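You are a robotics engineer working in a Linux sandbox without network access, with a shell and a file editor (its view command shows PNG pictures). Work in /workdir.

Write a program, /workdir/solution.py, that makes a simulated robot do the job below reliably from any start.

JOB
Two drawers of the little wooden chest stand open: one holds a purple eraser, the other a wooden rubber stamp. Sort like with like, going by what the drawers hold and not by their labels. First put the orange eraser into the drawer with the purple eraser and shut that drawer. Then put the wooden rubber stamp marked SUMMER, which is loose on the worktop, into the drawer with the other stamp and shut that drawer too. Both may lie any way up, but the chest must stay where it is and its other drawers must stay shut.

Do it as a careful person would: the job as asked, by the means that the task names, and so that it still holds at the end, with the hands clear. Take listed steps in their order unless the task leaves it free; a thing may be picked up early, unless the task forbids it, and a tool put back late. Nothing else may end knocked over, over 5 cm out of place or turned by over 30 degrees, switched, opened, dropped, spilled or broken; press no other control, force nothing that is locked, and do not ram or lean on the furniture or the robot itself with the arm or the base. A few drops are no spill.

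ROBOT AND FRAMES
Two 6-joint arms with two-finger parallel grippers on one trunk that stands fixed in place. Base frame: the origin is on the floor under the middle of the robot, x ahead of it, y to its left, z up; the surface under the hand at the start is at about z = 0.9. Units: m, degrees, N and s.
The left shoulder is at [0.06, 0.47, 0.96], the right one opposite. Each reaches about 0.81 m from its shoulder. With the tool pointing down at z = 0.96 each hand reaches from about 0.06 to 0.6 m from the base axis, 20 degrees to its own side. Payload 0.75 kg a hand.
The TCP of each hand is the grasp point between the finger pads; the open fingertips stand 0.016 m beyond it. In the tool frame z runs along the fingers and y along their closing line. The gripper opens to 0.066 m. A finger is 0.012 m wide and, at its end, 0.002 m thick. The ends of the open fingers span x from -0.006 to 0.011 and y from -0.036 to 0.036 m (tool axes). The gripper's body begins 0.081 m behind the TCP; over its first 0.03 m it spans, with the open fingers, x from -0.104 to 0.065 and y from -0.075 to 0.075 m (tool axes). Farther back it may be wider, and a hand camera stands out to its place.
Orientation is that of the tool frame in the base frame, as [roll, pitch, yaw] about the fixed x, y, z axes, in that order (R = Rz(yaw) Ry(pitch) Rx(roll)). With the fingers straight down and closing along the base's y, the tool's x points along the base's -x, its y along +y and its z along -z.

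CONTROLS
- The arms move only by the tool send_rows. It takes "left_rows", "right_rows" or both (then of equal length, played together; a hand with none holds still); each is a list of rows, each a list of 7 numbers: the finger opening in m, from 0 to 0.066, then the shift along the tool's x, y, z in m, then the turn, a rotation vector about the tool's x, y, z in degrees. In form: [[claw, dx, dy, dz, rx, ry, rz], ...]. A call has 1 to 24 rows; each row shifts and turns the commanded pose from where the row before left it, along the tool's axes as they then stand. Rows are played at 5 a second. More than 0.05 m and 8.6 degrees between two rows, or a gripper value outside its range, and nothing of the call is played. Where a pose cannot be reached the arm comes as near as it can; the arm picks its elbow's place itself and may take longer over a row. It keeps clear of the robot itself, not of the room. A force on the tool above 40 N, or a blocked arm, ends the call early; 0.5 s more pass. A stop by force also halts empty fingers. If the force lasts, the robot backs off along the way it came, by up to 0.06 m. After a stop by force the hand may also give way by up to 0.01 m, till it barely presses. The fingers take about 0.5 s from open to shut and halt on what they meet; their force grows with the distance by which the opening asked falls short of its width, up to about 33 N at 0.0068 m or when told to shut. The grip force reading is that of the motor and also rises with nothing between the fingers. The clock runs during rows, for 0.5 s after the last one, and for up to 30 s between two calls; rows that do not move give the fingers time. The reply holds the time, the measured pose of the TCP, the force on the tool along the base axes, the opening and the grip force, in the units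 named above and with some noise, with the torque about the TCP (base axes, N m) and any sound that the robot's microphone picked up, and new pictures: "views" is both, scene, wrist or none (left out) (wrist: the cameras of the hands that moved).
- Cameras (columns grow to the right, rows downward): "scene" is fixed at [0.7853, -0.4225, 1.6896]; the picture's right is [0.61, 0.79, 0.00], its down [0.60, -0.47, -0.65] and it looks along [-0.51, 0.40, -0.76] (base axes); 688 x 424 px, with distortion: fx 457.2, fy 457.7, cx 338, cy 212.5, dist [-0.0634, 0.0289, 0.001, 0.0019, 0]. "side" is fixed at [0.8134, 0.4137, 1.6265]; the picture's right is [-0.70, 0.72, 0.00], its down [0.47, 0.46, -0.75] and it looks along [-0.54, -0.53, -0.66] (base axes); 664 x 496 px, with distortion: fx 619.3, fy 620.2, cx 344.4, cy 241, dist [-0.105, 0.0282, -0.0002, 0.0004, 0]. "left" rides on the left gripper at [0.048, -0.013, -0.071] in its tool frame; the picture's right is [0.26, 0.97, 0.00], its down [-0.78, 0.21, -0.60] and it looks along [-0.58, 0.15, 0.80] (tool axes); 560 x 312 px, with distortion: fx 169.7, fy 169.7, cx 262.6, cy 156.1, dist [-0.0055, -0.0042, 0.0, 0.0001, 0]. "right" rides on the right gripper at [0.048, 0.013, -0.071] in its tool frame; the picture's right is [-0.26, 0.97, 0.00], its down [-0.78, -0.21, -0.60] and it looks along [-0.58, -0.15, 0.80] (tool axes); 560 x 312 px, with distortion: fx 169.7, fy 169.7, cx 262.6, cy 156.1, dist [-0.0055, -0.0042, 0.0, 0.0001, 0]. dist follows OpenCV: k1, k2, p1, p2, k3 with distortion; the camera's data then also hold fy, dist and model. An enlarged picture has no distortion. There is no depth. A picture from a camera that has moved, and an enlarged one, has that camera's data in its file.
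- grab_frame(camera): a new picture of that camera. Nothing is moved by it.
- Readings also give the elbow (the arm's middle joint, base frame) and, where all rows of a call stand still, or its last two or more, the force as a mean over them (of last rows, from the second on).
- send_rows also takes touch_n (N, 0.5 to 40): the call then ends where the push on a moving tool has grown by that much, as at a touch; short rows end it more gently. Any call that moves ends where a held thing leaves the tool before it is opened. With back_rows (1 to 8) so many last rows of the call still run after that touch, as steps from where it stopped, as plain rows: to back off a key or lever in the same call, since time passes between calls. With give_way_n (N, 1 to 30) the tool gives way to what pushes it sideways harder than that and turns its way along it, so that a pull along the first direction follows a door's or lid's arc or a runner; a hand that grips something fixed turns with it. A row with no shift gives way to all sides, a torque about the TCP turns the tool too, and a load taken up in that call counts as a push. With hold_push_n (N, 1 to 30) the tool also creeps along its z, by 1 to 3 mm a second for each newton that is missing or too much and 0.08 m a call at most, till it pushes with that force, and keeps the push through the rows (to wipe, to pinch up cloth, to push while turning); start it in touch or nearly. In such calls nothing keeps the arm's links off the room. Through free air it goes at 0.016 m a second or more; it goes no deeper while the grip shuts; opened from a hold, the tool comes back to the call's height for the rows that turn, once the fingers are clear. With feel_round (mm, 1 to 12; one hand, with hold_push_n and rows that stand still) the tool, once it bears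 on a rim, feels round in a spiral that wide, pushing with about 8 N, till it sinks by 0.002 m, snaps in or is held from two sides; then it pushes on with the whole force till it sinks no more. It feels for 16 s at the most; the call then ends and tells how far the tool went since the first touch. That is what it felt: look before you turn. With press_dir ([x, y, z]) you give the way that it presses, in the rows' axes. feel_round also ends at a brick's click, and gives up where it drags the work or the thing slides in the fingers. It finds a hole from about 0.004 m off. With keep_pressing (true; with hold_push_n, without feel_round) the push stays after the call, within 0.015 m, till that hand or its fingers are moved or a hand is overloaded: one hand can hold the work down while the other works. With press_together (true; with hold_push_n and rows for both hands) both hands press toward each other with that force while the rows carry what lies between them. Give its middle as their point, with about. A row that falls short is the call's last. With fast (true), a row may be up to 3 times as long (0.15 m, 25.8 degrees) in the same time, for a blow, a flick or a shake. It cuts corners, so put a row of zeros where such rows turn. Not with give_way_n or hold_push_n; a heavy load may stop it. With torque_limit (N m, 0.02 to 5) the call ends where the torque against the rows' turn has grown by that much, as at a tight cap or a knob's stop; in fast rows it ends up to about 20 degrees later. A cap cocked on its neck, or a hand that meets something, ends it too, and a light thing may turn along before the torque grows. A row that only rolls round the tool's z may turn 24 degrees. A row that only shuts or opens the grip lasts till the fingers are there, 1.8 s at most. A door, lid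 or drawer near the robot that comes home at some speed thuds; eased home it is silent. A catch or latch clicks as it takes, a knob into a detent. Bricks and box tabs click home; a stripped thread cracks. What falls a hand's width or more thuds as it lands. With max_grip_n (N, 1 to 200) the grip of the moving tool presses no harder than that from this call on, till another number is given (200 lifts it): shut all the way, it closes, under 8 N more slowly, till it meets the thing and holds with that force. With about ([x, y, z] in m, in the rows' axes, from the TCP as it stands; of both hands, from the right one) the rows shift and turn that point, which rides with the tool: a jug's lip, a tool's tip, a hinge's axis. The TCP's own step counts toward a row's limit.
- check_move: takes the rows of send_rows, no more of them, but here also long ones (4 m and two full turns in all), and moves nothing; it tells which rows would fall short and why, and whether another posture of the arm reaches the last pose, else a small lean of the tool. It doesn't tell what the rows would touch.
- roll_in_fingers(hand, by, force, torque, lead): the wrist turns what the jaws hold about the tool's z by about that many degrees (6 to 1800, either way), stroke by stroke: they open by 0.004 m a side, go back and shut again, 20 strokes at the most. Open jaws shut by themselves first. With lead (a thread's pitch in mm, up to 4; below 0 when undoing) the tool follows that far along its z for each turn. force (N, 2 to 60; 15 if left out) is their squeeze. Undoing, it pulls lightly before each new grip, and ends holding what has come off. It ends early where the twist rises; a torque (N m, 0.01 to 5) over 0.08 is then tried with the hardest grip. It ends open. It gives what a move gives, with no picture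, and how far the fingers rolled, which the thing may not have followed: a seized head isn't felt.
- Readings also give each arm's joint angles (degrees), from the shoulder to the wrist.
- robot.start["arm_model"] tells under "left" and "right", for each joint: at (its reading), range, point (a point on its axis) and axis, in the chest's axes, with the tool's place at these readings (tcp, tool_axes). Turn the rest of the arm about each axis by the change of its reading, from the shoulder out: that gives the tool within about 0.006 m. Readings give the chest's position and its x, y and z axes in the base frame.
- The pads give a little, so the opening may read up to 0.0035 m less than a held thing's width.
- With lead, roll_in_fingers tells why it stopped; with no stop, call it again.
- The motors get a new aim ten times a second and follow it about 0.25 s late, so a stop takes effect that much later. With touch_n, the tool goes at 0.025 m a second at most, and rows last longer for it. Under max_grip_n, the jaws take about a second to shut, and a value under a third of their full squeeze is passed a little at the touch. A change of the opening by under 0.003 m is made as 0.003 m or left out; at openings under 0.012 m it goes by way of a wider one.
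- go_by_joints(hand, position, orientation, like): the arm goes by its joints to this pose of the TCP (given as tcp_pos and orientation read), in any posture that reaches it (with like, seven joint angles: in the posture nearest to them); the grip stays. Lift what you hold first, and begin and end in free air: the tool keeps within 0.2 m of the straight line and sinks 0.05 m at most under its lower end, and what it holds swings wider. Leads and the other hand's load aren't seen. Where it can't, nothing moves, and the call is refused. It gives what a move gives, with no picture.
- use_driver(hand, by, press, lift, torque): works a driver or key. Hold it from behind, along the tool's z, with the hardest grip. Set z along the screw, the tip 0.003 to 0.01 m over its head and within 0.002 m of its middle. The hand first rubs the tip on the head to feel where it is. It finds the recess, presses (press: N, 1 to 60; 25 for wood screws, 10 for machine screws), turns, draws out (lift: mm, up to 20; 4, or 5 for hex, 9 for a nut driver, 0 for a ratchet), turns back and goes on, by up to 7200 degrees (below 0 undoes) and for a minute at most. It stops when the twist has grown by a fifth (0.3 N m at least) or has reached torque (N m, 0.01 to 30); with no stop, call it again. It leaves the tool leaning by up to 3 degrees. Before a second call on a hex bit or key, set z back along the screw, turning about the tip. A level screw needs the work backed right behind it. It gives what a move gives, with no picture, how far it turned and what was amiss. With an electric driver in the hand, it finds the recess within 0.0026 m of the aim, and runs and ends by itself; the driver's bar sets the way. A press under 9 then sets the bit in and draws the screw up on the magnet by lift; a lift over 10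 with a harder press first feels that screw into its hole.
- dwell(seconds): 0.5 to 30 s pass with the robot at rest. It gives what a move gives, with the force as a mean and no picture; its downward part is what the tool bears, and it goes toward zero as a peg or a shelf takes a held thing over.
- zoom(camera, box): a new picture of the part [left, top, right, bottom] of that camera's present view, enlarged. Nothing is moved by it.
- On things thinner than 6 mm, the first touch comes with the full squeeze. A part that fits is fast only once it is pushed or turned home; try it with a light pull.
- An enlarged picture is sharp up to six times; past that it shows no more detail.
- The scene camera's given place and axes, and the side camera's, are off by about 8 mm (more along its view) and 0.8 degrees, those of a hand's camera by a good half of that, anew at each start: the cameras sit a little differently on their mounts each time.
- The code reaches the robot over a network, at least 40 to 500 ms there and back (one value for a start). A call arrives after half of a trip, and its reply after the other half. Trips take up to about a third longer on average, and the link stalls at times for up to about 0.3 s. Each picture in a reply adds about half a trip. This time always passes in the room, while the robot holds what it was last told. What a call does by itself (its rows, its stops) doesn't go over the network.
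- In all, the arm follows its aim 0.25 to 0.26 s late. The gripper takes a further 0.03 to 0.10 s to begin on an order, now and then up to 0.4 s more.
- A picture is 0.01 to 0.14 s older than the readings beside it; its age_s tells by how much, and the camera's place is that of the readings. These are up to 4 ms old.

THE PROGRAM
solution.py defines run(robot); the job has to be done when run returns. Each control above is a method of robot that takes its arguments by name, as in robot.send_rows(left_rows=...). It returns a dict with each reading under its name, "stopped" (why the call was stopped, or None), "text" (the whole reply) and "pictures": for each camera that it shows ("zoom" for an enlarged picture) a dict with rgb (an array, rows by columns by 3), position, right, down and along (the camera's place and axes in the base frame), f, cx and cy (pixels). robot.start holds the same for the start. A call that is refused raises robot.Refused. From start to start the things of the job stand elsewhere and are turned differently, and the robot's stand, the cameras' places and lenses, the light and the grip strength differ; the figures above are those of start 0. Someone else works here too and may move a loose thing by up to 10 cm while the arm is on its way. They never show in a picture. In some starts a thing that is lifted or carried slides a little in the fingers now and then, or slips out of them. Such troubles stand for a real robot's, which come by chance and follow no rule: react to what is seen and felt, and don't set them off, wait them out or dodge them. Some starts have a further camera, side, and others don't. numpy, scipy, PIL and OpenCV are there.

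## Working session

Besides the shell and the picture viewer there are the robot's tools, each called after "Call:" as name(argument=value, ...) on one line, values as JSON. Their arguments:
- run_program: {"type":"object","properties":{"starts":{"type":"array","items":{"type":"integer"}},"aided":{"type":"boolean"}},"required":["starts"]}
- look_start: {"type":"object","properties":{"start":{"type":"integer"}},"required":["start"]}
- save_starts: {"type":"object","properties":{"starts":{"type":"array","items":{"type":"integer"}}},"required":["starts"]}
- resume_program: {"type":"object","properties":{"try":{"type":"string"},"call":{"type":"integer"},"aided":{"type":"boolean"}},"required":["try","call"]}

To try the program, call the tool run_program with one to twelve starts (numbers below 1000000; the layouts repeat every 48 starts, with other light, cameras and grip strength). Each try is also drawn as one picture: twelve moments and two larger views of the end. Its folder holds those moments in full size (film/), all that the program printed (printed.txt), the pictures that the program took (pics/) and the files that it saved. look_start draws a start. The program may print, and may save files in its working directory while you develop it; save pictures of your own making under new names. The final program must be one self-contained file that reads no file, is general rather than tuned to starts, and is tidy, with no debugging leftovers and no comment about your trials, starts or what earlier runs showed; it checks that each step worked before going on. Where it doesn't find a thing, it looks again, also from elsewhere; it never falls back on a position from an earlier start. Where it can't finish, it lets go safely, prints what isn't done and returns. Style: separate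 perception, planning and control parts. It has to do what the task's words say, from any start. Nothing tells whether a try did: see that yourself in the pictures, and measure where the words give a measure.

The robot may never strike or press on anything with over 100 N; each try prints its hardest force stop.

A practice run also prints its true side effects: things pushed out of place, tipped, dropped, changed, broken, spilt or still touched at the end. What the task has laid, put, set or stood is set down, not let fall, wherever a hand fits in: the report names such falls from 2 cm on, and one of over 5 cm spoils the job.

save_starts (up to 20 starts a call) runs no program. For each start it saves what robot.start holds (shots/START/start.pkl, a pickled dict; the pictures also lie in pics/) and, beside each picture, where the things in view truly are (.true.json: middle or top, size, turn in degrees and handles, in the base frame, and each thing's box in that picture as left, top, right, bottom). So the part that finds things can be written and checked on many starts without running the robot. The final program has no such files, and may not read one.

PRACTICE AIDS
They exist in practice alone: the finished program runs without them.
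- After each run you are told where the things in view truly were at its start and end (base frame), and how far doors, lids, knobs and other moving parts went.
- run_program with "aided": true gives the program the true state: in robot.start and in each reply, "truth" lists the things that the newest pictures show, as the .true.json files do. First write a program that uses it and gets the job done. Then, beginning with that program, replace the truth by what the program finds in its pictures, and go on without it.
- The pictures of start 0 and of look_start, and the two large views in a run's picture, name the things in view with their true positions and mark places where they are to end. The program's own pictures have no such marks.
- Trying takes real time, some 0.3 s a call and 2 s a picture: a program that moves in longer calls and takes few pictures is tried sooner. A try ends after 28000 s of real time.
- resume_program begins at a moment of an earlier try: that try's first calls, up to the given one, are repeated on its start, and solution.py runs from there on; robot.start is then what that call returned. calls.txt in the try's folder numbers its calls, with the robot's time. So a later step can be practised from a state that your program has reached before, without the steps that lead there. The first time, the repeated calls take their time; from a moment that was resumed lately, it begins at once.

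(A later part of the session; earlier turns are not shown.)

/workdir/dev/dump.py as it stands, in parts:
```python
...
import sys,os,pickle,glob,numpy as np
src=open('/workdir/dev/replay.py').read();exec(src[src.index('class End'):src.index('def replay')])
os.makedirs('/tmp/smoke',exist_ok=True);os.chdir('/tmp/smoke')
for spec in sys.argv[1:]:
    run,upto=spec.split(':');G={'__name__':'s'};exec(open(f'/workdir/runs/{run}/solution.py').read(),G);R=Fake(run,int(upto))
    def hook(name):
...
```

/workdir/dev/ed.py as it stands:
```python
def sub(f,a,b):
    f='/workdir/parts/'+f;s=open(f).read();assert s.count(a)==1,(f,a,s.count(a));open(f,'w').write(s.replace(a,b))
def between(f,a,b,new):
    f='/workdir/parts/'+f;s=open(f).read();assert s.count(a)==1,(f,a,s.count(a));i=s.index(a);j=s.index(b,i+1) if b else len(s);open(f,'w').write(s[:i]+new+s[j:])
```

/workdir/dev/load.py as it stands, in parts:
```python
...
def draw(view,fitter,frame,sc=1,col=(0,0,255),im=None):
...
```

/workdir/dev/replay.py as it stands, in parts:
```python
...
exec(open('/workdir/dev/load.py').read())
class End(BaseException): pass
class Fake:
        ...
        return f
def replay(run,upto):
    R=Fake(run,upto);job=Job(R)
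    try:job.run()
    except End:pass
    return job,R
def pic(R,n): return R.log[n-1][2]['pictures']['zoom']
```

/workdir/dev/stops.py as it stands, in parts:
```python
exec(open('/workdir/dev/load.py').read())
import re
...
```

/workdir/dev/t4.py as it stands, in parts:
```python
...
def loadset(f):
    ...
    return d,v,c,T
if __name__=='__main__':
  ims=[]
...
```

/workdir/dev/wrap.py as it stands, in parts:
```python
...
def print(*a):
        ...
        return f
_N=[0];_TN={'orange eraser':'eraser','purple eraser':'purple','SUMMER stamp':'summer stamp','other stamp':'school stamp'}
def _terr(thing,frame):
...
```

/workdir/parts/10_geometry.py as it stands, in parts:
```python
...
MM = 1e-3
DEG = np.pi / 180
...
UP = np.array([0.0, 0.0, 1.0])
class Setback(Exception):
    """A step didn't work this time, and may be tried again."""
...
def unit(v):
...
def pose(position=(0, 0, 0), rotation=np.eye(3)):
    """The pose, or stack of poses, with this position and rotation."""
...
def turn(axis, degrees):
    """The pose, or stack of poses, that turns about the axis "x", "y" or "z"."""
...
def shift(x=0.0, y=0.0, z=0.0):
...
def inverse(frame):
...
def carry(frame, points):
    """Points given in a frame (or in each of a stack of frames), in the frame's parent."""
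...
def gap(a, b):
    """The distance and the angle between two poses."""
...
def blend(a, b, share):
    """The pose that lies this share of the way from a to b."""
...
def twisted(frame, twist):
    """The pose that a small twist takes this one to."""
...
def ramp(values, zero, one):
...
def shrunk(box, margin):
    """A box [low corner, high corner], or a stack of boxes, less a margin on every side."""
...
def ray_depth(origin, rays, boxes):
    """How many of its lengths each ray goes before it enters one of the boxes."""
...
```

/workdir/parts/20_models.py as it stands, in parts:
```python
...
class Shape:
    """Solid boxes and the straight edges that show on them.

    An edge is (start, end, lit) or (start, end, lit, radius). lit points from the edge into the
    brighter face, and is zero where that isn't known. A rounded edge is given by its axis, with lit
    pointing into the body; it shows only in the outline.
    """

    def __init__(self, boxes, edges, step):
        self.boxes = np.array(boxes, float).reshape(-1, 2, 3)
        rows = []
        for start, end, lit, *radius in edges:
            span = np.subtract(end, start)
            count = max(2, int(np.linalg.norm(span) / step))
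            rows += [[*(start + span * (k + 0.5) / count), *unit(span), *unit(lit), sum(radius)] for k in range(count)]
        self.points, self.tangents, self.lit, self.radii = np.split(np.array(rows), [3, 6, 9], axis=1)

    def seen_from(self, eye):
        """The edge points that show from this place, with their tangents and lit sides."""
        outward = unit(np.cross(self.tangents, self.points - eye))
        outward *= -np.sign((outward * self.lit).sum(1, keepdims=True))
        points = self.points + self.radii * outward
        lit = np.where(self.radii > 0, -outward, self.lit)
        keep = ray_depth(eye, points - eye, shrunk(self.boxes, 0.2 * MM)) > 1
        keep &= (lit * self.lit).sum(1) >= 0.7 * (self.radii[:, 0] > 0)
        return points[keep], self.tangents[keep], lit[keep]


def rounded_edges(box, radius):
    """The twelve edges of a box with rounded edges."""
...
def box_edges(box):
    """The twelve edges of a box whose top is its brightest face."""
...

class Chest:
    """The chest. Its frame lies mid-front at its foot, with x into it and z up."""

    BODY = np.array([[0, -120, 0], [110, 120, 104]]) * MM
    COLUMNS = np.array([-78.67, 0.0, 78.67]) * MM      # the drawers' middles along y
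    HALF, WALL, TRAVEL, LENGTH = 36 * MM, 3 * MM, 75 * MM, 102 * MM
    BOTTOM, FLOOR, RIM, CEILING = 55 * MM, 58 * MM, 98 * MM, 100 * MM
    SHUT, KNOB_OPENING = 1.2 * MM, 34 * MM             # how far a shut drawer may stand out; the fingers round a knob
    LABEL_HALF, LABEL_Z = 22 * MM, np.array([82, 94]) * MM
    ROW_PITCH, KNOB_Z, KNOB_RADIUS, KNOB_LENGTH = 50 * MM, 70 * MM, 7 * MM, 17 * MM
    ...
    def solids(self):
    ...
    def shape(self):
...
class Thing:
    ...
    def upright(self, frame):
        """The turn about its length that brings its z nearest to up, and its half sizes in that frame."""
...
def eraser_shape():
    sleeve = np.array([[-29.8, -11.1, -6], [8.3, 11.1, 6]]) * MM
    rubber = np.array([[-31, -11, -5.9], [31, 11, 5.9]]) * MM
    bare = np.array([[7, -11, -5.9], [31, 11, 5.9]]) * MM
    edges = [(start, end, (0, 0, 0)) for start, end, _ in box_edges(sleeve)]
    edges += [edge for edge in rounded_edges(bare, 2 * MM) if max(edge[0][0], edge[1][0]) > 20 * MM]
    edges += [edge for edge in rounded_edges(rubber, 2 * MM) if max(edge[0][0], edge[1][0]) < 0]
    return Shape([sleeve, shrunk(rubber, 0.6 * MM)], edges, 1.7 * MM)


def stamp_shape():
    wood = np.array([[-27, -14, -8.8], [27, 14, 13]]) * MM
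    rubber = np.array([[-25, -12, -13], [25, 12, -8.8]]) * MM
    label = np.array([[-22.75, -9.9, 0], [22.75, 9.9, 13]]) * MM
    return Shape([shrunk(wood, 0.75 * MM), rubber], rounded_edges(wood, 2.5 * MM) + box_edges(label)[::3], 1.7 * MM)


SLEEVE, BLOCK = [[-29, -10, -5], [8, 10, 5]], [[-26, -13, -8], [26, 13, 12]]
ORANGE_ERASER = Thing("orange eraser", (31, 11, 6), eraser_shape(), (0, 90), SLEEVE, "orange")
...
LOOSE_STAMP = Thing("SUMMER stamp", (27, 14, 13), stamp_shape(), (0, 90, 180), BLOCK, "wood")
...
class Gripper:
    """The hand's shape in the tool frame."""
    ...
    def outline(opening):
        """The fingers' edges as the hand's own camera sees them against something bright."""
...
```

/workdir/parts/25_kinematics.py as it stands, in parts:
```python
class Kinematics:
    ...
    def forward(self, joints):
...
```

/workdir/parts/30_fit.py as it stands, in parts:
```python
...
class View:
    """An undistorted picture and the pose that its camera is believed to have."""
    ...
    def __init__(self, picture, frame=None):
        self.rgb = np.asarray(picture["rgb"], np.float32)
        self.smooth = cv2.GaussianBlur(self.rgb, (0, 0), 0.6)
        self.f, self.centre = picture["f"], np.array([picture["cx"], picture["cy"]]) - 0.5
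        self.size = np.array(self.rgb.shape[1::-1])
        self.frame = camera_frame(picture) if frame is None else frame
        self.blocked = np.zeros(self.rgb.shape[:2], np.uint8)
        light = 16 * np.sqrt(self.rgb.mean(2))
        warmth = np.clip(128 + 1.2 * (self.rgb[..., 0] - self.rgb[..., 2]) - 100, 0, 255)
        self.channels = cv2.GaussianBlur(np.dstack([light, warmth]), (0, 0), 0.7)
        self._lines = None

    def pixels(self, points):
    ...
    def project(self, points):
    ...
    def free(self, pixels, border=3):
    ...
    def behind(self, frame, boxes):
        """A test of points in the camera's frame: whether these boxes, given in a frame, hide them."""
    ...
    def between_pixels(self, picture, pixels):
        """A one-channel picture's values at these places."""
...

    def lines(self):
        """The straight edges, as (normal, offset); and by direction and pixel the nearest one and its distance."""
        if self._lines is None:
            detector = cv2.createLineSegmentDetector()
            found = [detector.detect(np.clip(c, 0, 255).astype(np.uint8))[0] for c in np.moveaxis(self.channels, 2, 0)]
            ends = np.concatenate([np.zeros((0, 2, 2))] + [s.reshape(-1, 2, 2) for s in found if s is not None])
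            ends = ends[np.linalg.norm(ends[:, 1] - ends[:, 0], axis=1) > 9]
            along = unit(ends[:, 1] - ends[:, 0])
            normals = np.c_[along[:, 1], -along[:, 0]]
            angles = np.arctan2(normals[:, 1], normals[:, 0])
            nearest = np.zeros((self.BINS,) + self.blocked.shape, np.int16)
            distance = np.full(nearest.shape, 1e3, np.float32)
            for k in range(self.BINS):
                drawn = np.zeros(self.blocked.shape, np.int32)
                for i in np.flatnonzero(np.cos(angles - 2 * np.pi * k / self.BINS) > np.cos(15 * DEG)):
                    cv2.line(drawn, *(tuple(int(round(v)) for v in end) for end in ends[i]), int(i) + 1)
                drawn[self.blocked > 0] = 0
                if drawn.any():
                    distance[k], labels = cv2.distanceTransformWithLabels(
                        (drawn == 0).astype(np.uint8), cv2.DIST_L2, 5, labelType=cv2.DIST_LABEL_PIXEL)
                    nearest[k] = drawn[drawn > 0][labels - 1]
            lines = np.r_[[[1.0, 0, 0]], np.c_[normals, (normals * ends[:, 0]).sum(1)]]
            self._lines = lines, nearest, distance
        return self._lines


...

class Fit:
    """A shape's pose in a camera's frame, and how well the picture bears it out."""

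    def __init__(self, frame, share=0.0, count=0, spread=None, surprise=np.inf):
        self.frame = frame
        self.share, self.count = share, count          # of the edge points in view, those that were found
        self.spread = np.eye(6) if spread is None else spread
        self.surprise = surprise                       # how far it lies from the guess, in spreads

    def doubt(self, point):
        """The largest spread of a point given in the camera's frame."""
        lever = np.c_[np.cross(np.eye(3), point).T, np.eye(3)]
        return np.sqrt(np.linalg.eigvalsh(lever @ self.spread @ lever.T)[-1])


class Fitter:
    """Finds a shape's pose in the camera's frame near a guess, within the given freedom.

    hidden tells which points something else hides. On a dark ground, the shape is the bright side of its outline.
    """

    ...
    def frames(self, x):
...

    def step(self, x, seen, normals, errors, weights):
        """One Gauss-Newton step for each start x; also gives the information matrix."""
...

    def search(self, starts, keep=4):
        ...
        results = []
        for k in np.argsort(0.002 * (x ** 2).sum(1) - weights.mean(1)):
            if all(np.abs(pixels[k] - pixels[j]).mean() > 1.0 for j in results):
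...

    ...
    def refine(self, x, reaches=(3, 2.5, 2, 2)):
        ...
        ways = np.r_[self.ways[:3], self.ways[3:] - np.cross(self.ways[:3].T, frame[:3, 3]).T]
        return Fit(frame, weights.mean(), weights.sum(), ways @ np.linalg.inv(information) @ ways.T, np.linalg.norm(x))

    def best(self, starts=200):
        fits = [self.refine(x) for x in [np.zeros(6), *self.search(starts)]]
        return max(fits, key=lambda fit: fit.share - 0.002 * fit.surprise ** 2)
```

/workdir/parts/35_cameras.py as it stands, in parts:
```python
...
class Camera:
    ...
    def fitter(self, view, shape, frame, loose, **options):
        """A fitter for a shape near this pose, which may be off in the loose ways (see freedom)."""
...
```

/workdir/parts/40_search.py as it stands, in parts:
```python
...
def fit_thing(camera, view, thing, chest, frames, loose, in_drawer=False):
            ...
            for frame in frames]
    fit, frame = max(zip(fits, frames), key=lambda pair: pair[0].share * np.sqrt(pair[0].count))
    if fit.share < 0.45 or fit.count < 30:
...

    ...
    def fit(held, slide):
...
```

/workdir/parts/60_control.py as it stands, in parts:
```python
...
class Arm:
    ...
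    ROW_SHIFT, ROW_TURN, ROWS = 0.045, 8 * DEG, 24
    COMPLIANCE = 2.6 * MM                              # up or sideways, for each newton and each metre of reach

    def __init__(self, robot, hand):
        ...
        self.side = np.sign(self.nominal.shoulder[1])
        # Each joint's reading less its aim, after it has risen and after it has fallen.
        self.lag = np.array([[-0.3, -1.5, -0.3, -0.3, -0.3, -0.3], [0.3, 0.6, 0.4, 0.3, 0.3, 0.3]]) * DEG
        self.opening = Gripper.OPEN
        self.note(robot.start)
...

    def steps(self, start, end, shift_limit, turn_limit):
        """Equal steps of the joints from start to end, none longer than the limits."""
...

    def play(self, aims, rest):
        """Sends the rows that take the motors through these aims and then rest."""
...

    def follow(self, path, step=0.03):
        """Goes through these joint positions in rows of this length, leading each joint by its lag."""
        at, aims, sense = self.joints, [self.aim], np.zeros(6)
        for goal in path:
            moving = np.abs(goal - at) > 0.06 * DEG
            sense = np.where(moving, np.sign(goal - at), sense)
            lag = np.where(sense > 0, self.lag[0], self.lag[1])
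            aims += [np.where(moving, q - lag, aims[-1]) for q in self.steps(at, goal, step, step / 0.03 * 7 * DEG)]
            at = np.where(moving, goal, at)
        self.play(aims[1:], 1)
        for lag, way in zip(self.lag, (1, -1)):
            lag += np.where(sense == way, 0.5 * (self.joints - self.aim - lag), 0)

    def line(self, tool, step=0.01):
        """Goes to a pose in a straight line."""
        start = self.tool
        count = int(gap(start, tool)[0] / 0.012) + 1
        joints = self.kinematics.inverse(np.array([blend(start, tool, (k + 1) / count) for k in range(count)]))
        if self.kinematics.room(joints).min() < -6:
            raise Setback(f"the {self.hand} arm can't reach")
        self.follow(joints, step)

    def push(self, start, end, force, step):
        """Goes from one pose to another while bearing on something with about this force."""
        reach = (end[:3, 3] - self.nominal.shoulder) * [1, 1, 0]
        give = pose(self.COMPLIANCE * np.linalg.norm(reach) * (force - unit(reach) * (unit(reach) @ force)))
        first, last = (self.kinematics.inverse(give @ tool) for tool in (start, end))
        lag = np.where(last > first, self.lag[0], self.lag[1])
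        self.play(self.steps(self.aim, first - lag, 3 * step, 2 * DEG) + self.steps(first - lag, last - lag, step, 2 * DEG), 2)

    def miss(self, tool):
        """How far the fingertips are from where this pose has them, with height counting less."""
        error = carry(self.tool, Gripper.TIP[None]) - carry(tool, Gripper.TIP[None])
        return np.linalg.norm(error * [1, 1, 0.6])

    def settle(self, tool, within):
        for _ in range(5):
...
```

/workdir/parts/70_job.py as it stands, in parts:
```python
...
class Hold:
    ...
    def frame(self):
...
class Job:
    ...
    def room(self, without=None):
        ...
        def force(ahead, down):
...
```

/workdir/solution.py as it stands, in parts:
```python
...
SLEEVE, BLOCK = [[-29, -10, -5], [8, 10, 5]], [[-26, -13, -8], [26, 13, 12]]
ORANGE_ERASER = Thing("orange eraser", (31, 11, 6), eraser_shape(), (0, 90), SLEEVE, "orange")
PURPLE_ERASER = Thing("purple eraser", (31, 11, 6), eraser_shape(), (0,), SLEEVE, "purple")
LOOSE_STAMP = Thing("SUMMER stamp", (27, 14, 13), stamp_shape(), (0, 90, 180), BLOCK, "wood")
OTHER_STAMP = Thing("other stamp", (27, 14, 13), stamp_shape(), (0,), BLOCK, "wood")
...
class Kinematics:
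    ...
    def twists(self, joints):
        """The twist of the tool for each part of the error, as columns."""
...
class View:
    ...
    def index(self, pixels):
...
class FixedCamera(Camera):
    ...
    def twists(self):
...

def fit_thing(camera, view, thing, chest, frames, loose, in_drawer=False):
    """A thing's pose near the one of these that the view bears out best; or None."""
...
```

```bash
cd /workdir && python - <<'EOF'
exec(open('dev/ed.py').read())
f='60_control.py'
between(f,"        # Each joint's reading less its aim, after it has risen","        self.opening = Gripper.OPEN","        self.trim = np.zeros(6)                        # what the last short moves have added to the lag\n")
between(f,"    def steps(self","    def play(self",'''    def lag(self, joints, sense):
        """Each joint's reading less its aim once it has moved this way: friction holds it back, weight pulls it down."""
        outward = self.nominal.forward(joints)[:2, 2] @ [np.cos(joints[0]), np.sin(joints[0])]
        weight = np.cos(joints[1]) + 0.91 * np.cos(joints[1] - joints[2]) + 0.22 * outward
        rising = [-0.14, -0.32 - 1.47 * weight, 0.04, -0.17, -0.17, -0.17]
        falling = [0.14, 0.57 - 0.56 * weight, 0.81, 0.17, 0.17, 0.17]
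        return np.where(sense > 0, rising, falling) * DEG + self.trim

    def steps(self, start, end, shift_limit, turn_limit):
        """Equal steps of the joints from start to end, none longer than the limits."""
        poses = self.nominal.forward(np.linspace(start, end, 9))
        longest = np.max([gap(a, b) for a, b in zip(poses, poses[1:])], axis=0) * 8
        swing = self.nominal.upper * np.abs(end - start)[:3].max()
        count = int(max(longest[0] / shift_limit, swing / shift_limit, longest[1] / turn_limit)) + 1
        return list(np.linspace(start, end, count + 1)[1:])

''')
between(f,"    def follow(self","    def miss(self",'''    def follow(self, path, step=0.03):
        """Goes through these joint positions in rows of this length, leading each joint by its lag."""
        at, aims, sense = self.joints, [self.aim], np.zeros(6)
        self.trim *= np.exp(-gap(self.nominal.forward(at), self.nominal.forward(path[-1]))[0] / 0.04)
        for goal in path:
            moving = np.abs(goal - at) > 0.06 * DEG
            sense = np.where(moving, np.sign(goal - at), sense)
            slack = np.abs(at - self.lag(at, sense) - aims[-1])[moving].max(initial=0)
            for joints in [at] * bool(slack > 0.5 * DEG) + self.steps(at, goal, step, step / 0.03 * 7 * DEG):
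                aims.append(np.where(moving, joints - self.lag(joints, sense), aims[-1]))
            at = np.where(moving, goal, at)
        self.play(aims[1:], 1)
        error = (self.joints - self.aim - self.lag(self.joints, sense)) * (sense != 0)
        self.trim = np.clip(self.trim + 0.7 * error, -self.TRIM, self.TRIM)

    def line(self, tool, step=0.01):
        """Goes to a pose in a straight line."""
        start = self.tool
        count = int(gap(start, tool)[0] / 0.012) + 1
        joints = self.kinematics.inverse(np.array([blend(start, tool, (k + 1) / count) for k in range(count)]))
        if self.kinematics.room(joints).min() < -6:
            raise Setback(f"the {self.hand} arm can't reach")
        self.follow(joints, step)
        if self.miss(tool) > 9 * MM:
            raise Setback(f"something holds the {self.hand} hand back")

    def push(self, start, end, force, step):
        """Goes from one pose to another while bearing on something with about this force."""
        reach = (end[:3, 3] - self.nominal.shoulder) * [1, 1, 0]
        give = pose(self.COMPLIANCE * np.linalg.norm(reach) * (force - unit(reach) * (unit(reach) @ force)))
        first, last = (self.kinematics.inverse(give @ tool) for tool in (start, end))
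        self.trim = np.zeros(6)
        first, last = (joints - self.lag(joints, last - first) for joints in (first, last))
        self.play(self.steps(self.aim, first, 3 * step, 2 * DEG) + self.steps(first, last, step, 2 * DEG), 2)

''')
sub(f,"    COMPLIANCE = 2.6 * MM ","    TRIM = 0.8 * DEG\n    COMPLIANCE = 2.6 * MM ")
EOF
cat > dev/t6.py <<'EOF'
exec(open('/workdir/dev/t4.py').read().split("if __name__")[0])
ims=[]
for f in sorted(glob.glob('/workdir/sets/find_res*')):
    d,v,c,T=loadset(f);t=d['truth'].get('school stamp');ct=d['truth'].get('trim chest')
    if t is None: continue
    C=pose(ct['centre'])@turn('z',ct['yaw']+90)@shift(-.055,0,-.052);F=c.frame@inverse(C)@pose(t['centre'])@turn('z',t['yaw'])
    xs,ys=np.meshgrid(np.arange(-36,36,.25),np.arange(-22,22,.25));P=np.stack([xs*MM,-ys*MM,0*xs+.013],-1)
    U=v.project(carry(F,P.reshape(-1,3))).reshape(xs.shape+(2,)).astype(np.float32)
    im=cv2.remap(v.rgb,U[...,0],U[...,1],cv2.INTER_LINEAR)[...,::-1].astype(np.uint8).copy()
    cv2.rectangle(im,(int((36-19)*4),int((22-5.5)*4)),(int((36+19)*4),int((22+5.5)*4)),(0,255,0),1)
    ims.append(im);print(f[-22:],(inverse(c.frame)@F)[:3,3]*1000,t['yaw'],v.f/np.linalg.norm(F[:3,3]-v.frame[:3,3])/1000)
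while len(ims)%5: ims.append(ims[0]*0)
cv2.imwrite('/tmp/m.png',np.vstack([np.hstack(ims[i:i+5]) for i in range(0,len(ims),5)]))
EOF
python dev/t6.py
```

```text
15_start17_13_None.pkl [-5.  0. 71.] -90.0 1.4565597530981338
15_start28_13_None.pkl [-5.  0. 71.] -90.0 1.5733771561812506
015_start3_13_None.pkl [-5.  0. 71.] -90.0 1.5194304923897577
15_start63_13_None.pkl [-5.  0. 71.] -90.0 1.7411931304094688
16_start48_13_None.pkl [-5.  0. 71.] -90.0 1.4772031834381867
16_start50_13_None.pkl [-5. -0. 71.] -90.0 1.5665771979205498
16_start58_13_None.pkl [-5.  0. 71.] -90.0 1.4445802932534102
17_start49_13_None.pkl [-5.  0. 71.] -90.0 1.5864531275597016
17_start51_13_None.pkl [-5.  0. 71.] -90.0 1.5991949772772063
17_start52_13_None.pkl [-5. -0. 71.] -90.0 1.6414252974780157
17_start53_13_None.pkl [-5. -0. 71.] -90.0 1.751721781150157
17_start56_13_None.pkl [-5.  0. 71.] -90.0 1.5288359903287598
17_start62_13_None.pkl [-5.  0. 71.] -90.0 1.7058781788740225
17_start65_13_None.pkl [-5. -0. 71.] -90.0 1.4591926443724401
17_start67_13_None.pkl [-5.  0. 71.] -90.0 1.4516064940910487
```

View /tmp/m.png

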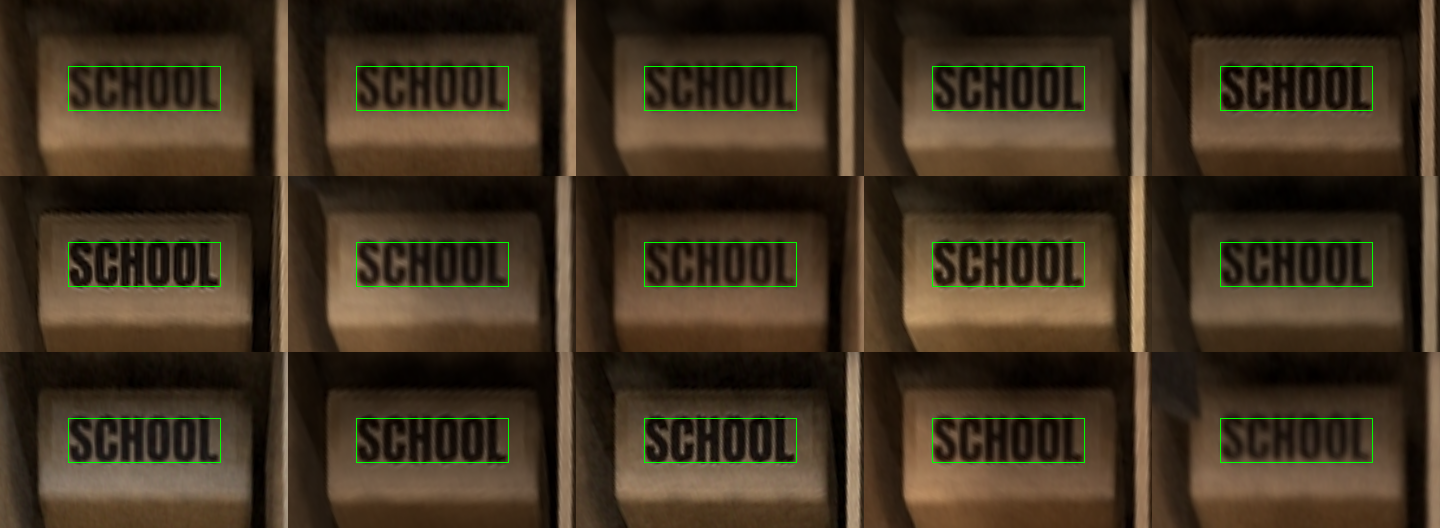

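```bash
cd /workdir && cat > dev/dump2.py <<'EOF'
# replays runs, dumping every stamp fit -> sets/stamp_*.pkl
import sys,os,pickle,glob,numpy as np
src=open('/workdir/dev/replay.py').read();exec(src[src.index('class End'):src.index('def replay')])
os.makedirs('/tmp/smoke',exist_ok=True);os.chdir('/tmp/smoke')
for spec in sys.argv[1:]:
    run,upto=spec.split(':');G={'__name__':'s'};exec(open(f'/workdir/runs/{run}/solution.py').read(),G);R=Fake(run,int(upto))
    g=G['fit_thing']
    def f(cam,v,thing,c,frames,loose,*a,g=g,**k):
        d=dict(pic=R.log[R.n-1][2]['pictures']['zoom'],frame=v.frame,blocked=v.blocked,chest=c.frame,out=list(c.out),truth=dict(G['_R'].truth),guesses=frames,loose=loose,cam=cam.name,ways=cam.twists()@np.linalg.cholesky(cam.spread),thing=thing.name,k=k)
        r=g(cam,v,thing,c,frames,loose,*a,**k);d['result']=r;d['after']=v.frame
        if thing.name in('SUMMER stamp','orange eraser'):pickle.dump(d,open(f'/workdir/sets/fit{thing.name[0]}_{run}_{R.n}.pkl','wb'))
        return r
    G['fit_thing']=f
    try:G['run'](R)
    except End:pass
EOF
(python dev/dump2.py 017_start49:400 017_start51:235 017_start52:140 016_start48:110 016_start50:130 017_start56:110 > /tmp/d1.txt 2>&1 &) ; python dev/dump2.py 017_start53:150 017_start67:150 017_start65:200 016_start58:150 > /tmp/d2.txt 2>&1; sleep 60; ls sets | grep -c fitS; tail -n 3 /tmp/d1.txt /tmp/d2.txt; pgrep -f dump2
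```

```text
88
==> /tmp/d1.txt <==

==> /tmp/d2.txt <==
Trying again: the fingers missed the SUMMER stamp.
Giving up, as no hand can take the SUMMER stamp to its drawer. Not done: put the SUMMER stamp with the other stamp; shut the other stamp's drawer.
cpu 50 calls 112
4836
```

```bash
cd /workdir; pgrep -af dump2; ls sets | grep -c fitS; ls sets | grep -c fito; tail -n 3 /tmp/d1.txt; grep -n "def lag" parts/60_control.py
cat > dev/t7.py <<'EOF'
exec(open('/workdir/dev/load.py').read())
import os
ims=[];n=0
for f in sorted(glob.glob('/workdir/sets/fitS*')):
    d=pickle.load(open(f,'rb'));v=View(d['pic'],d['after']);F=d['result']
    if F is None or d['k']: continue
    t=d['truth'].get('summer stamp');good=t is not None and np.linalg.norm(F[:2,3]-t['centre'][:2])<.035
    xs,ys=np.meshgrid(np.arange(-36,36,.4),np.arange(-22,22,.4));P=np.stack([xs*MM,-ys*MM,0*xs+.013],-1)
    G=F@LOOSE_STAMP.upright(F)[0]
    U=v.project(carry(G,P.reshape(-1,3))).reshape(xs.shape+(2,)).astype(np.float32)
    im=cv2.remap(v.rgb,U[...,0],U[...,1],cv2.INTER_LINEAR)[...,::-1].astype(np.uint8).copy()
    cv2.rectangle(im,(int((36-19)*2.5),int((22-5.5)*2.5)),(int((36+19)*2.5),int((22+5.5)*2.5)),(0,255,0) if good else (0,0,255),1)
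    cv2.putText(im,os.path.basename(f)[14:-4]+' '+d['cam'][:2]+f' {F[2,2]:.0f}',(2,10),0,.35,(0,255,255))
    ims.append(im)
while len(ims)%8: ims.append(ims[0]*0)
cv2.imwrite('/tmp/m.png',np.vstack([np.hstack(ims[i:i+8]) for i in range(0,len(ims),8)]));print(len(ims))
EOF
python dev/t7.py
```

```text
92
53
Done: shut the purple eraser's drawer
Trying again: the SUMMER stamp slid in the fingers.
cpu 42 calls 110
32:    def lag(self, joints, sense):
80
```

View /tmp/m.png

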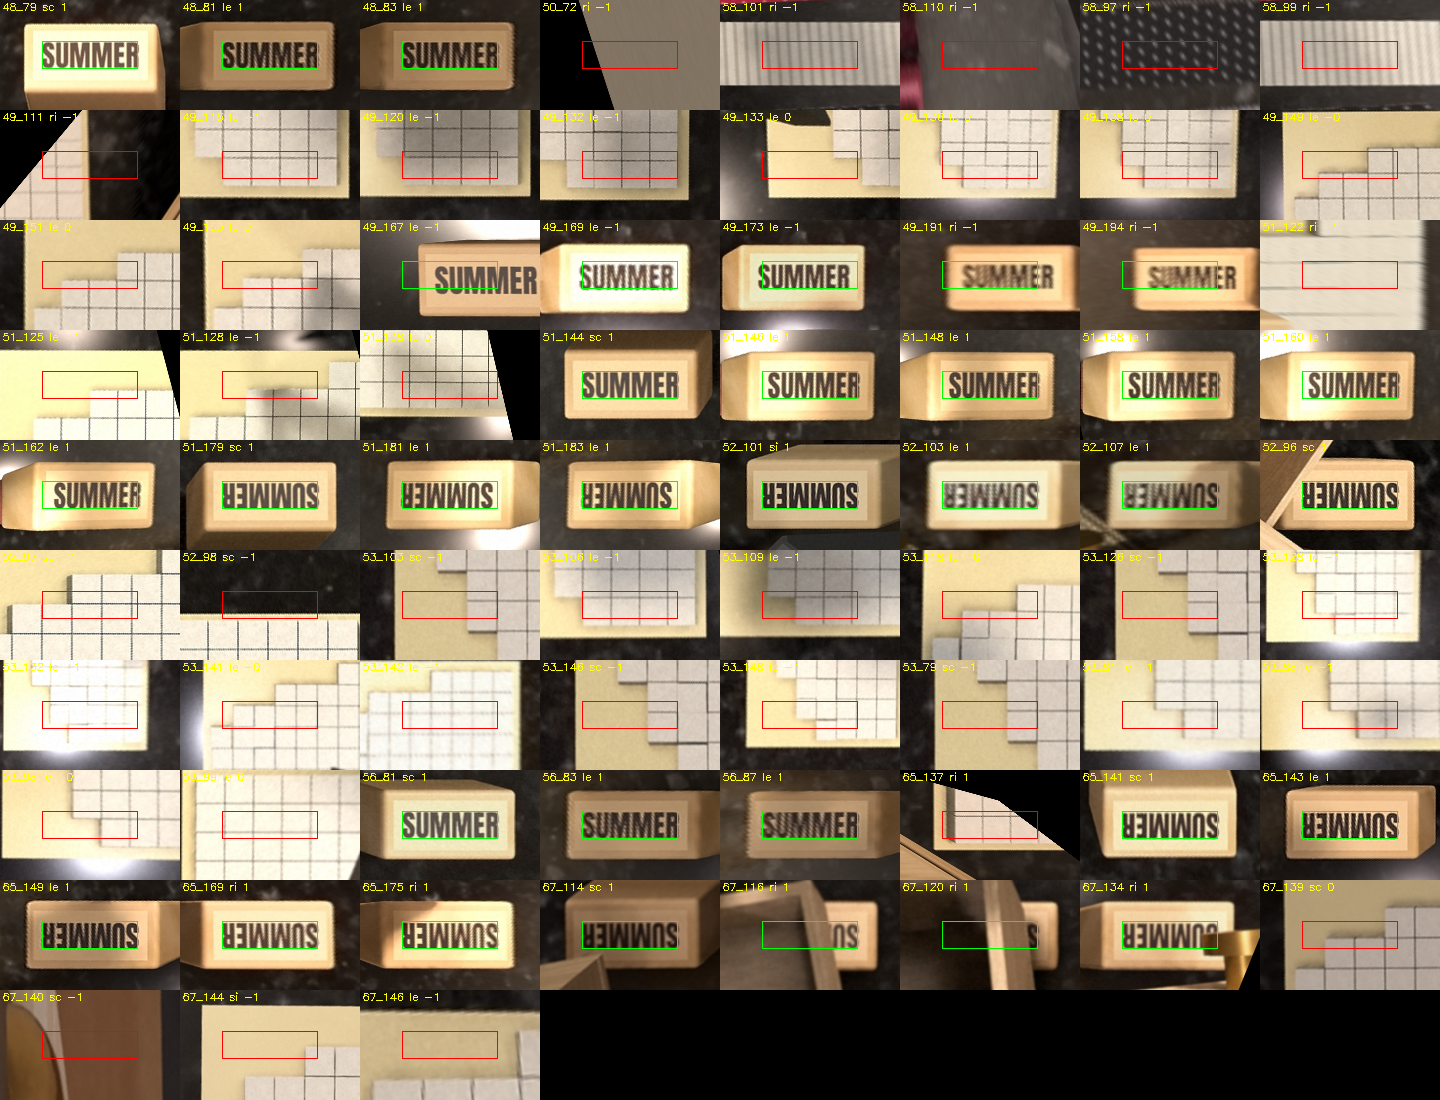

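```bash
cd /workdir; sed -e 's/fitS/fito/; s/summer stamp/eraser/; s/LOOSE_STAMP/ORANGE_ERASER/; s/0\*xs+.013/0*xs+.006/; s/np.arange(-22,22,.4)/np.arange(-16,16,.4)/; s/(int((36-19)\*2.5),int((22-5.5)\*2.5)),(int((36+19)\*2.5),int((22+5.5)\*2.5))/(int((36-29.8)*2.5),int((16-11.1)*2.5)),(int((36+8.3)*2.5),int((16+11.1)*2.5))/; s/good=t is not None and .*/good=True/' dev/t7.py > dev/t8.py; python dev/t8.py
```

```text
40
```

View /tmp/m.png

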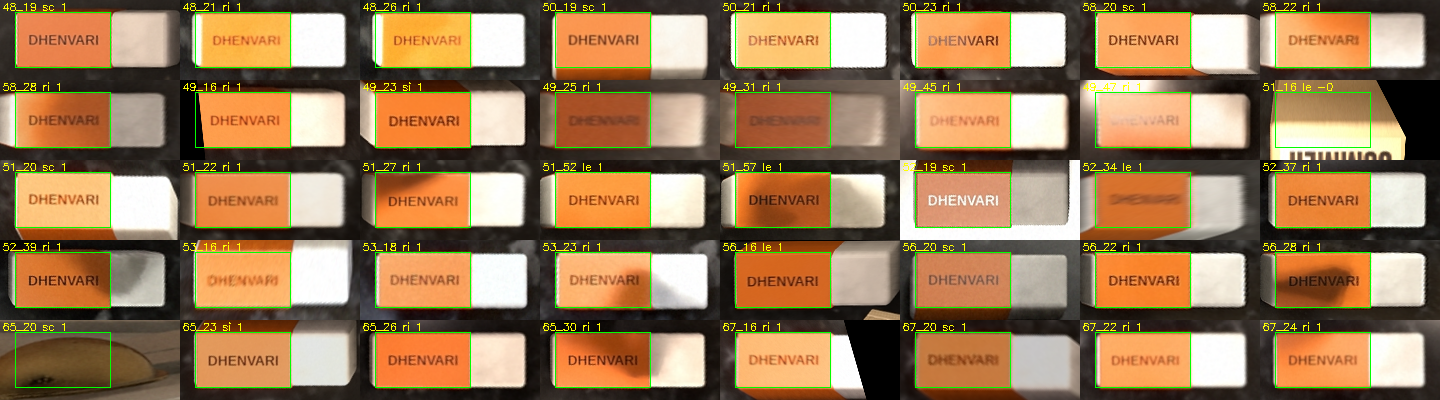

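```bash
cd /workdir && python - <<'EOF'
exec(open('dev/ed.py').read())
f='20_models.py'
sub(f,'''    pointing into the body; it shows only in the outline.
    """

    def __init__(self, boxes, edges, step):
        self.boxes = np.array(boxes, float).reshape(-1, 2, 3)
''','''    pointing into the body; it shows only in the outline.
    A mark is (quality, start, end, across): a border on a face, with more of a quality (see View) one step across it
    than one step back.
    """

    def __init__(self, boxes, edges, step, marks=()):
        self.boxes = np.array(boxes, float).reshape(-1, 2, 3)
        self.marks = [(quality, np.linspace(start, end, 16)[:, None] + np.outer([0.5, 1, 1.5, -0.5, -1, -1.5], across))
                      for quality, start, end, across in marks]
''')
sub(f,'''class Chest:
''','''def rectangle_marks(quality, half_x, half_y, z, across):
    """The four borders of a level rectangle, given in mm, that has more of a quality inside."""
    ring = np.array([(-half_x, -half_y, z), (half_x, -half_y, z), (half_x, half_y, z), (-half_x, half_y, z)]) * MM
    return [(quality, 0.9 * a + 0.1 * b, 0.1 * a + 0.9 * b, across * MM * np.cross(UP, unit(b - a)))
            for a, b in zip(ring, np.roll(ring, -1, 0))]


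class Chest:
''')
sub(f,"    return Shape([sleeve, shrunk(rubber, 0.6 * MM)], edges, 1.7 * MM)",
'''    lip = np.array([(8.3, -11.1, -6), (8.3, 11.1, -6), (8.3, 11.1, 6), (8.3, -11.1, 6)]) * MM
    marks = [("tint", 0.8 * a + 0.2 * b, 0.2 * a + 0.8 * b, (-3 * MM, 0, 0)) for a, b in zip(lip, np.roll(lip, -1, 0))]
    return Shape([sleeve, shrunk(rubber, 0.6 * MM)], edges, 1.7 * MM, marks)''')
sub(f,"    return Shape([shrunk(wood, 0.75 * MM), rubber], rounded_edges(wood, 2.5 * MM) + box_edges(label)[::3], 1.7 * MM)",
'''    marks = rectangle_marks("ink", 19.2, 5.6, 13, 1.7) + rectangle_marks("red", 25, 12, -13, 2.5)
    marks += [("red", start, end, -1.8 * MM * UP) for _, start, end, _ in rectangle_marks("red", 25, 12, -8.8, 0)]
    return Shape([shrunk(wood, 0.75 * MM), rubber], rounded_edges(wood, 2.5 * MM) + box_edges(label)[::3], 1.7 * MM, marks)''')
f='30_fit.py'
sub(f,'''    def lines(self):''','''    def quality(self, name):
        """A measure for each pixel that rises by one or more from plain paper, rubber or wood to "ink", "tint" or "red"."""
        if name not in self._qualities:
            red, green, blue = np.moveaxis(self.smooth, 2, 0)
            if name == "ink":
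                value = -np.log(red + green + blue + 15) / 0.3
            elif name == "tint":
                value = np.ptp(self.smooth, axis=2) / (self.smooth.max(2) + 10) / 0.15
            else:
                value = 1.6 * ramp((red - green) / (red + green + 10), 0.1, 0.22) * ramp((green - blue) / (red - blue + 1e-3), 0.4, 0.25)
            self._qualities[name] = value
        return self._qualities[name]

    def lines(self):''')
sub(f,"        self._lines = None\n","        self._lines, self._qualities = None, {}\n")
between(f,"class Fit:","class Fitter:",'''class Fit:
    """A shape's pose in a camera's frame, and how well the picture bears it out."""

    def __init__(self, frame, share=0.0, count=0, marks=0.0, spread=np.eye(6), surprise=np.inf):
        self.frame, self.spread = frame, spread
        self.share, self.count = share, count          # of the edge points in view, those that were found
        self.marks = marks                             # near 1 if the marks show, 0.5 if hidden, near 0 if missing
        self.surprise = surprise                       # how far it lies from the guess, in spreads
        self.merit = share * np.sqrt(count) * (0.5 + marks)


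''')
sub(f,'''    def step(self, x, seen''','''    def marks(self, frames):
        """How well the shape's marks show in each of these poses. What is hidden in the first one is left out."""
        view, eye = self.view, inverse(frames[0])[:3, 3]
        total, weight = np.full(len(frames), 0.15), 0.3
        for quality, points in self.shape.marks:
            seen = carry(frames, points.reshape(-1, 3))
            pixels = view.pixels(seen).reshape(len(frames), -1, 6, 2)
            shown = view.free(pixels[0]).all(1) & (np.linalg.norm(pixels[0, :, 1] - pixels[0, :, 4], axis=1) > 2)
            shown &= ray_depth(eye, points[:, 1] - eye, shrunk(self.shape.boxes, 0.2 * MM)) > 1
            if self.hidden is not None and shown.any():
                shown &= ~self.hidden(seen[0, 2::6]) & ~self.hidden(seen[0, 5::6])
            if shown.any():
                values = view.between_pixels(view.quality(quality), pixels[:, shown]).mean(1)
                total += shown.mean() * np.clip((values[:, :3] - values[:, 3:]).mean(1), -1, 1)
                weight += shown.mean()
        return total / weight

    def step(self, x, seen''')
sub(f,"        for k in np.argsort(0.002 * (x ** 2).sum(1) - weights.mean(1)):","        for k in np.argsort(0.002 * (x ** 2).sum(1) - weights.mean(1) - 0.4 * self.marks(self.frames(x))):")
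sub(f,"        return Fit(frame, weights.mean(), weights.sum(), ways @ np.linalg.inv(information) @ ways.T, np.linalg.norm(x))",
"        spread = ways @ np.linalg.inv(information) @ ways.T\n        return Fit(frame, weights.mean(), weights.sum(), self.marks(frame[None])[0], spread, np.linalg.norm(x))")
sub(f,"key=lambda fit: fit.share - 0.002 * fit.surprise ** 2)","key=lambda fit: fit.share + 0.4 * fit.marks - 0.002 * fit.surprise ** 2)")
f='40_search.py'
sub(f,"key=lambda pair: pair[0].share * np.sqrt(pair[0].count))","key=lambda pair: pair[0].merit)")
EOF
cat > dev/t9.py <<'EOF'
exec(open('/workdir/dev/t4.py').read().split("if __name__")[0])
class Cam(Camera):
    DRIFT=0
    def __init__(s,d):s.frame=d['frame'];s.w=d['ways'];s.spread=np.eye(s.w.shape[1])
    def twists(s):return s.w
    def adjust(s,c):s.frame=twisted(s.frame,s.w@c)
def mont2(ims,n):
    while len(ims)%n: ims.append(ims[0]*0)
    cv2.imwrite('/tmp/m.png',np.vstack([np.hstack(ims[i:i+n]) for i in range(0,len(ims),n)]))
def rect(v,F,thing,txt,col):
    xs,ys=np.meshgrid(np.arange(-34,34,.5),np.arange(-20,20,.5));G=F@thing.upright(F)[0];P=np.stack([xs*MM,-ys*MM,0*xs+thing.half[2]],-1)
    U=v.pixels(carry(G,P.reshape(-1,3))).reshape(xs.shape+(2,)).astype(np.float32) if 0 else v.project(carry(G,P.reshape(-1,3))).reshape(xs.shape+(2,)).astype(np.float32)
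    im=cv2.remap(v.rgb,U[...,0],U[...,1],cv2.INTER_LINEAR)[...,::-1].astype(np.uint8).copy()
    cv2.rectangle(im,(30,29),(106,51),col,1);cv2.putText(im,txt,(2,10),0,.33,(0,255,255));return im
if __name__=='__main__':
  thing=LOOSE_STAMP if sys.argv[1]=='S' else ORANGE_ERASER;ims=[];G=[];B=[]
  for f in sorted(glob.glob(f'/workdir/sets/fit{sys.argv[1]}*')):
    d,v,c,T=loadset(f)
    if d['k']:continue
    cam=Cam(d);hid=v.behind(c.frame,c.solids())
    fits=[cam.fitter(v,thing.shape,g,d['loose'],hidden=hid).best(150) for g in d['guesses']];fit=max(fits,key=lambda f:f.merit)
    F=v.frame@fit.frame;t=d['truth'].get('summer stamp' if thing is LOOSE_STAMP else 'eraser');good=t is not None and np.linalg.norm(F[:2,3]-t['centre'][:2])<.04
    (G if good else B).append((round(fit.marks,2),round(fit.share,2),int(fit.count),os.path.basename(f)[14:-4],round(F[2,2])))
    if good:ims.append(rect(v,F,thing,f'{os.path.basename(f)[14:-4]} {fit.marks:.2f} {F[2,2]:.0f}',(0,255,0)))
  fm=lambda L:' '.join(f'{a[3]}:{a[0]:.2f}/{a[1]:.2f}/{a[2]}/{a[4]}' for a in L)
  print('good low',fm(sorted(G)[:14]));print('bad high',fm(sorted(B)[::-1][:10]));mont2(ims,10)
EOF
(python dev/t9.py o > /tmp/o.txt; ) ; python dev/t9.py S; cat /tmp/o.txt
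```

```text
good low 49_169:-0.01/0.91/78/-1 49_173:-0.01/0.95/82/-1 51_172:0.02/0.21/26/-1 49_167:0.02/0.47/40/-1 49_194:0.02/0.98/61/-1 49_191:0.02/0.98/85/-1 51_140:0.05/0.18/9/-1 67_138:0.06/0.33/20/0 67_120:0.67/0.51/51/1 67_130:0.68/0.80/27/1 67_114:0.73/0.61/96/1 51_183:0.77/0.68/118/1 51_148:0.77/0.74/128/1 51_144:0.78/0.66/115/1
bad high 51_173:0.67/0.28/24/1 65_137:0.32/0.46/40/1 58_99:0.22/0.80/69/-1 51_138:0.19/0.61/83/1 49_132:0.11/0.66/114/0 51_175:0.10/0.17/17/0 51_174:0.07/0.25/23/1 53_118:0.06/0.54/94/0 50_72:0.05/0.50/33/-1 51_137:0.05/0.13/22/0
good low 52_22:0.57/0.27/48/0 49_31:0.58/0.61/107/1 49_25:0.61/0.73/128/1 49_20:0.63/0.42/54/1 56_22:0.68/0.85/149/1 51_57:0.72/0.75/132/1 51_52:0.77/0.80/140/1 51_22:0.78/0.76/135/1 56_28:0.78/0.78/138/1 51_27:0.80/0.64/112/1 58_28:0.90/0.80/121/1 58_22:0.91/0.80/123/1 56_16:0.92/0.76/89/1 48_19:0.93/0.61/99/1
bad high 65_19:0.91/0.21/32/0 51_16:0.50/0.42/42/0 65_20:0.15/0.50/100/1
```

View /tmp/m.png

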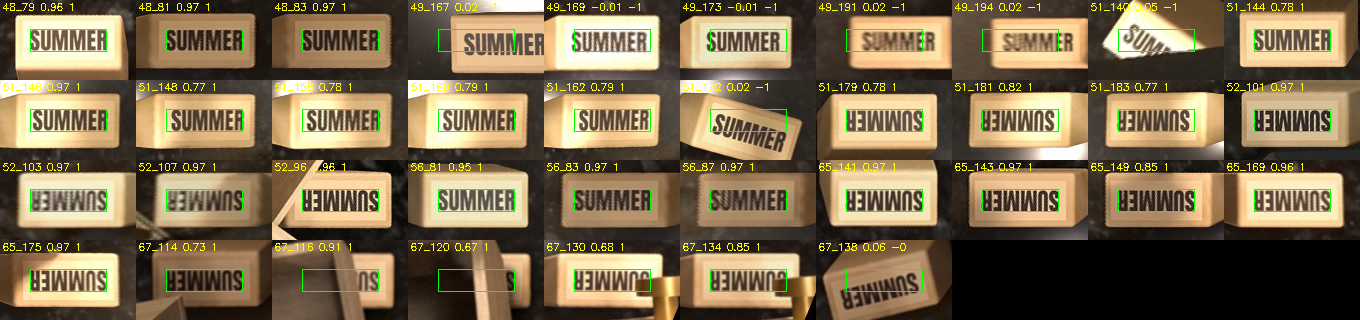

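```bash
cd /workdir && cat > dev/t10.py <<'EOF'
exec(open('/workdir/dev/t9.py').read().split("if __name__=='__main__':\n  thing")[0])
ims=[]
for n in ('017_start51_148','017_start51_162','017_start51_183','016_start48_83'):
    d,v,c,T=loadset(f'/workdir/sets/fitS_{n}.pkl');cam=Cam(d)
    ft=cam.fitter(v,LOOSE_STAMP.shape,d['guesses'][0],d['loose']);fit=ft.best(150);im=draw(v,ft,fit.frame)
    for q,P in LOOSE_STAMP.shape.marks[:4]:
        for u in v.pixels(carry(fit.frame,(P[:,0]+P[:,3])/2)):cv2.circle(im,tuple(int(a) for a in np.rint(u)),1,(255,0,0),-1)
    ims.append(im);print(n,fit.share,fit.marks,fit.surprise,v.f)
mont2(ims,2)
EOF
python dev/t10.py
```

```text
017_start51_148 0.7389485602725899 0.7713736048284567 1.824792732910247 297.7
017_start51_162 0.49269817038360764 0.7946023523526372 1.0752977254478524 292.2
017_start51_183 0.6833697427691526 0.7692016270363107 2.4104541531744847 296.3
016_start48_83 0.864998083306071 0.9716981132075473 0.33789081557904777 291.9
```

View /tmp/m.png

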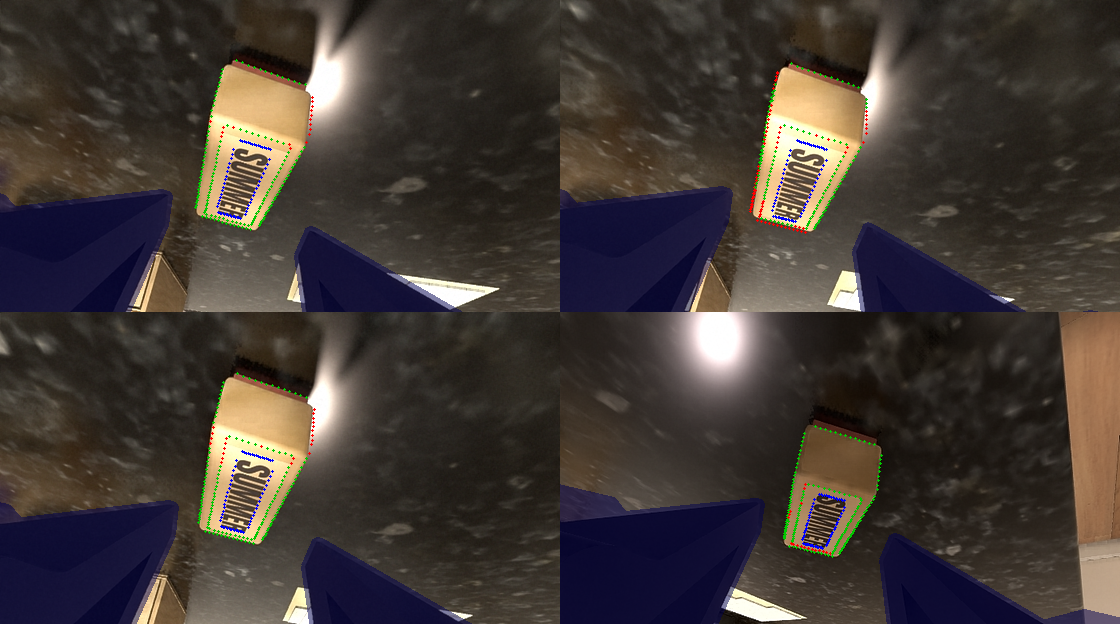

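```bash
cd /workdir && python - <<'EOF'
exec(open('dev/ed.py').read())
f='20_models.py'
between(f,"    label = np.array([[-22.75","SLEEVE, BLOCK",'''    text = rectangle_marks("ink", 18.8, 5.5, 13, 1.7)
    edges = rounded_edges(wood, 2.5 * MM) + [(start, end, -across) for _, start, end, across in text]
    sole = rectangle_marks("red", 25, 12, -13, 2.5)
    band = [("red", start, end, -1.8 * MM * UP) for _, start, end, _ in rectangle_marks("red", 25, 12, -8.8, 0)]
    return Shape([shrunk(wood, 0.75 * MM), rubber], edges, 1.7 * MM, text + sole + band)


''')
EOF
python dev/t9.py S
```

```text
good low 49_169:-0.01/0.91/78/-1 49_173:-0.01/0.95/82/-1 49_194:0.02/0.98/61/-1 49_191:0.02/0.98/85/-1 51_140:0.05/0.18/9/-1 67_138:0.06/0.33/20/0 51_172:0.26/0.18/26/1 49_167:0.63/0.38/55/1 67_120:0.63/0.55/47/1 67_130:0.71/0.96/24/1 67_114:0.75/0.47/64/1 51_144:0.78/0.49/71/1 51_179:0.78/0.52/74/1 51_183:0.82/0.47/68/1
bad high 51_173:0.37/0.31/27/1 51_138:0.32/0.54/58/1 51_175:0.24/0.18/22/0 58_99:0.22/0.80/69/-1 65_137:0.13/0.48/36/1 53_119:0.11/0.44/63/1 53_118:0.06/0.48/82/0 50_72:0.05/0.65/27/-1 49_111:0.04/0.77/39/-1 53_126:0.04/0.59/42/-1
```

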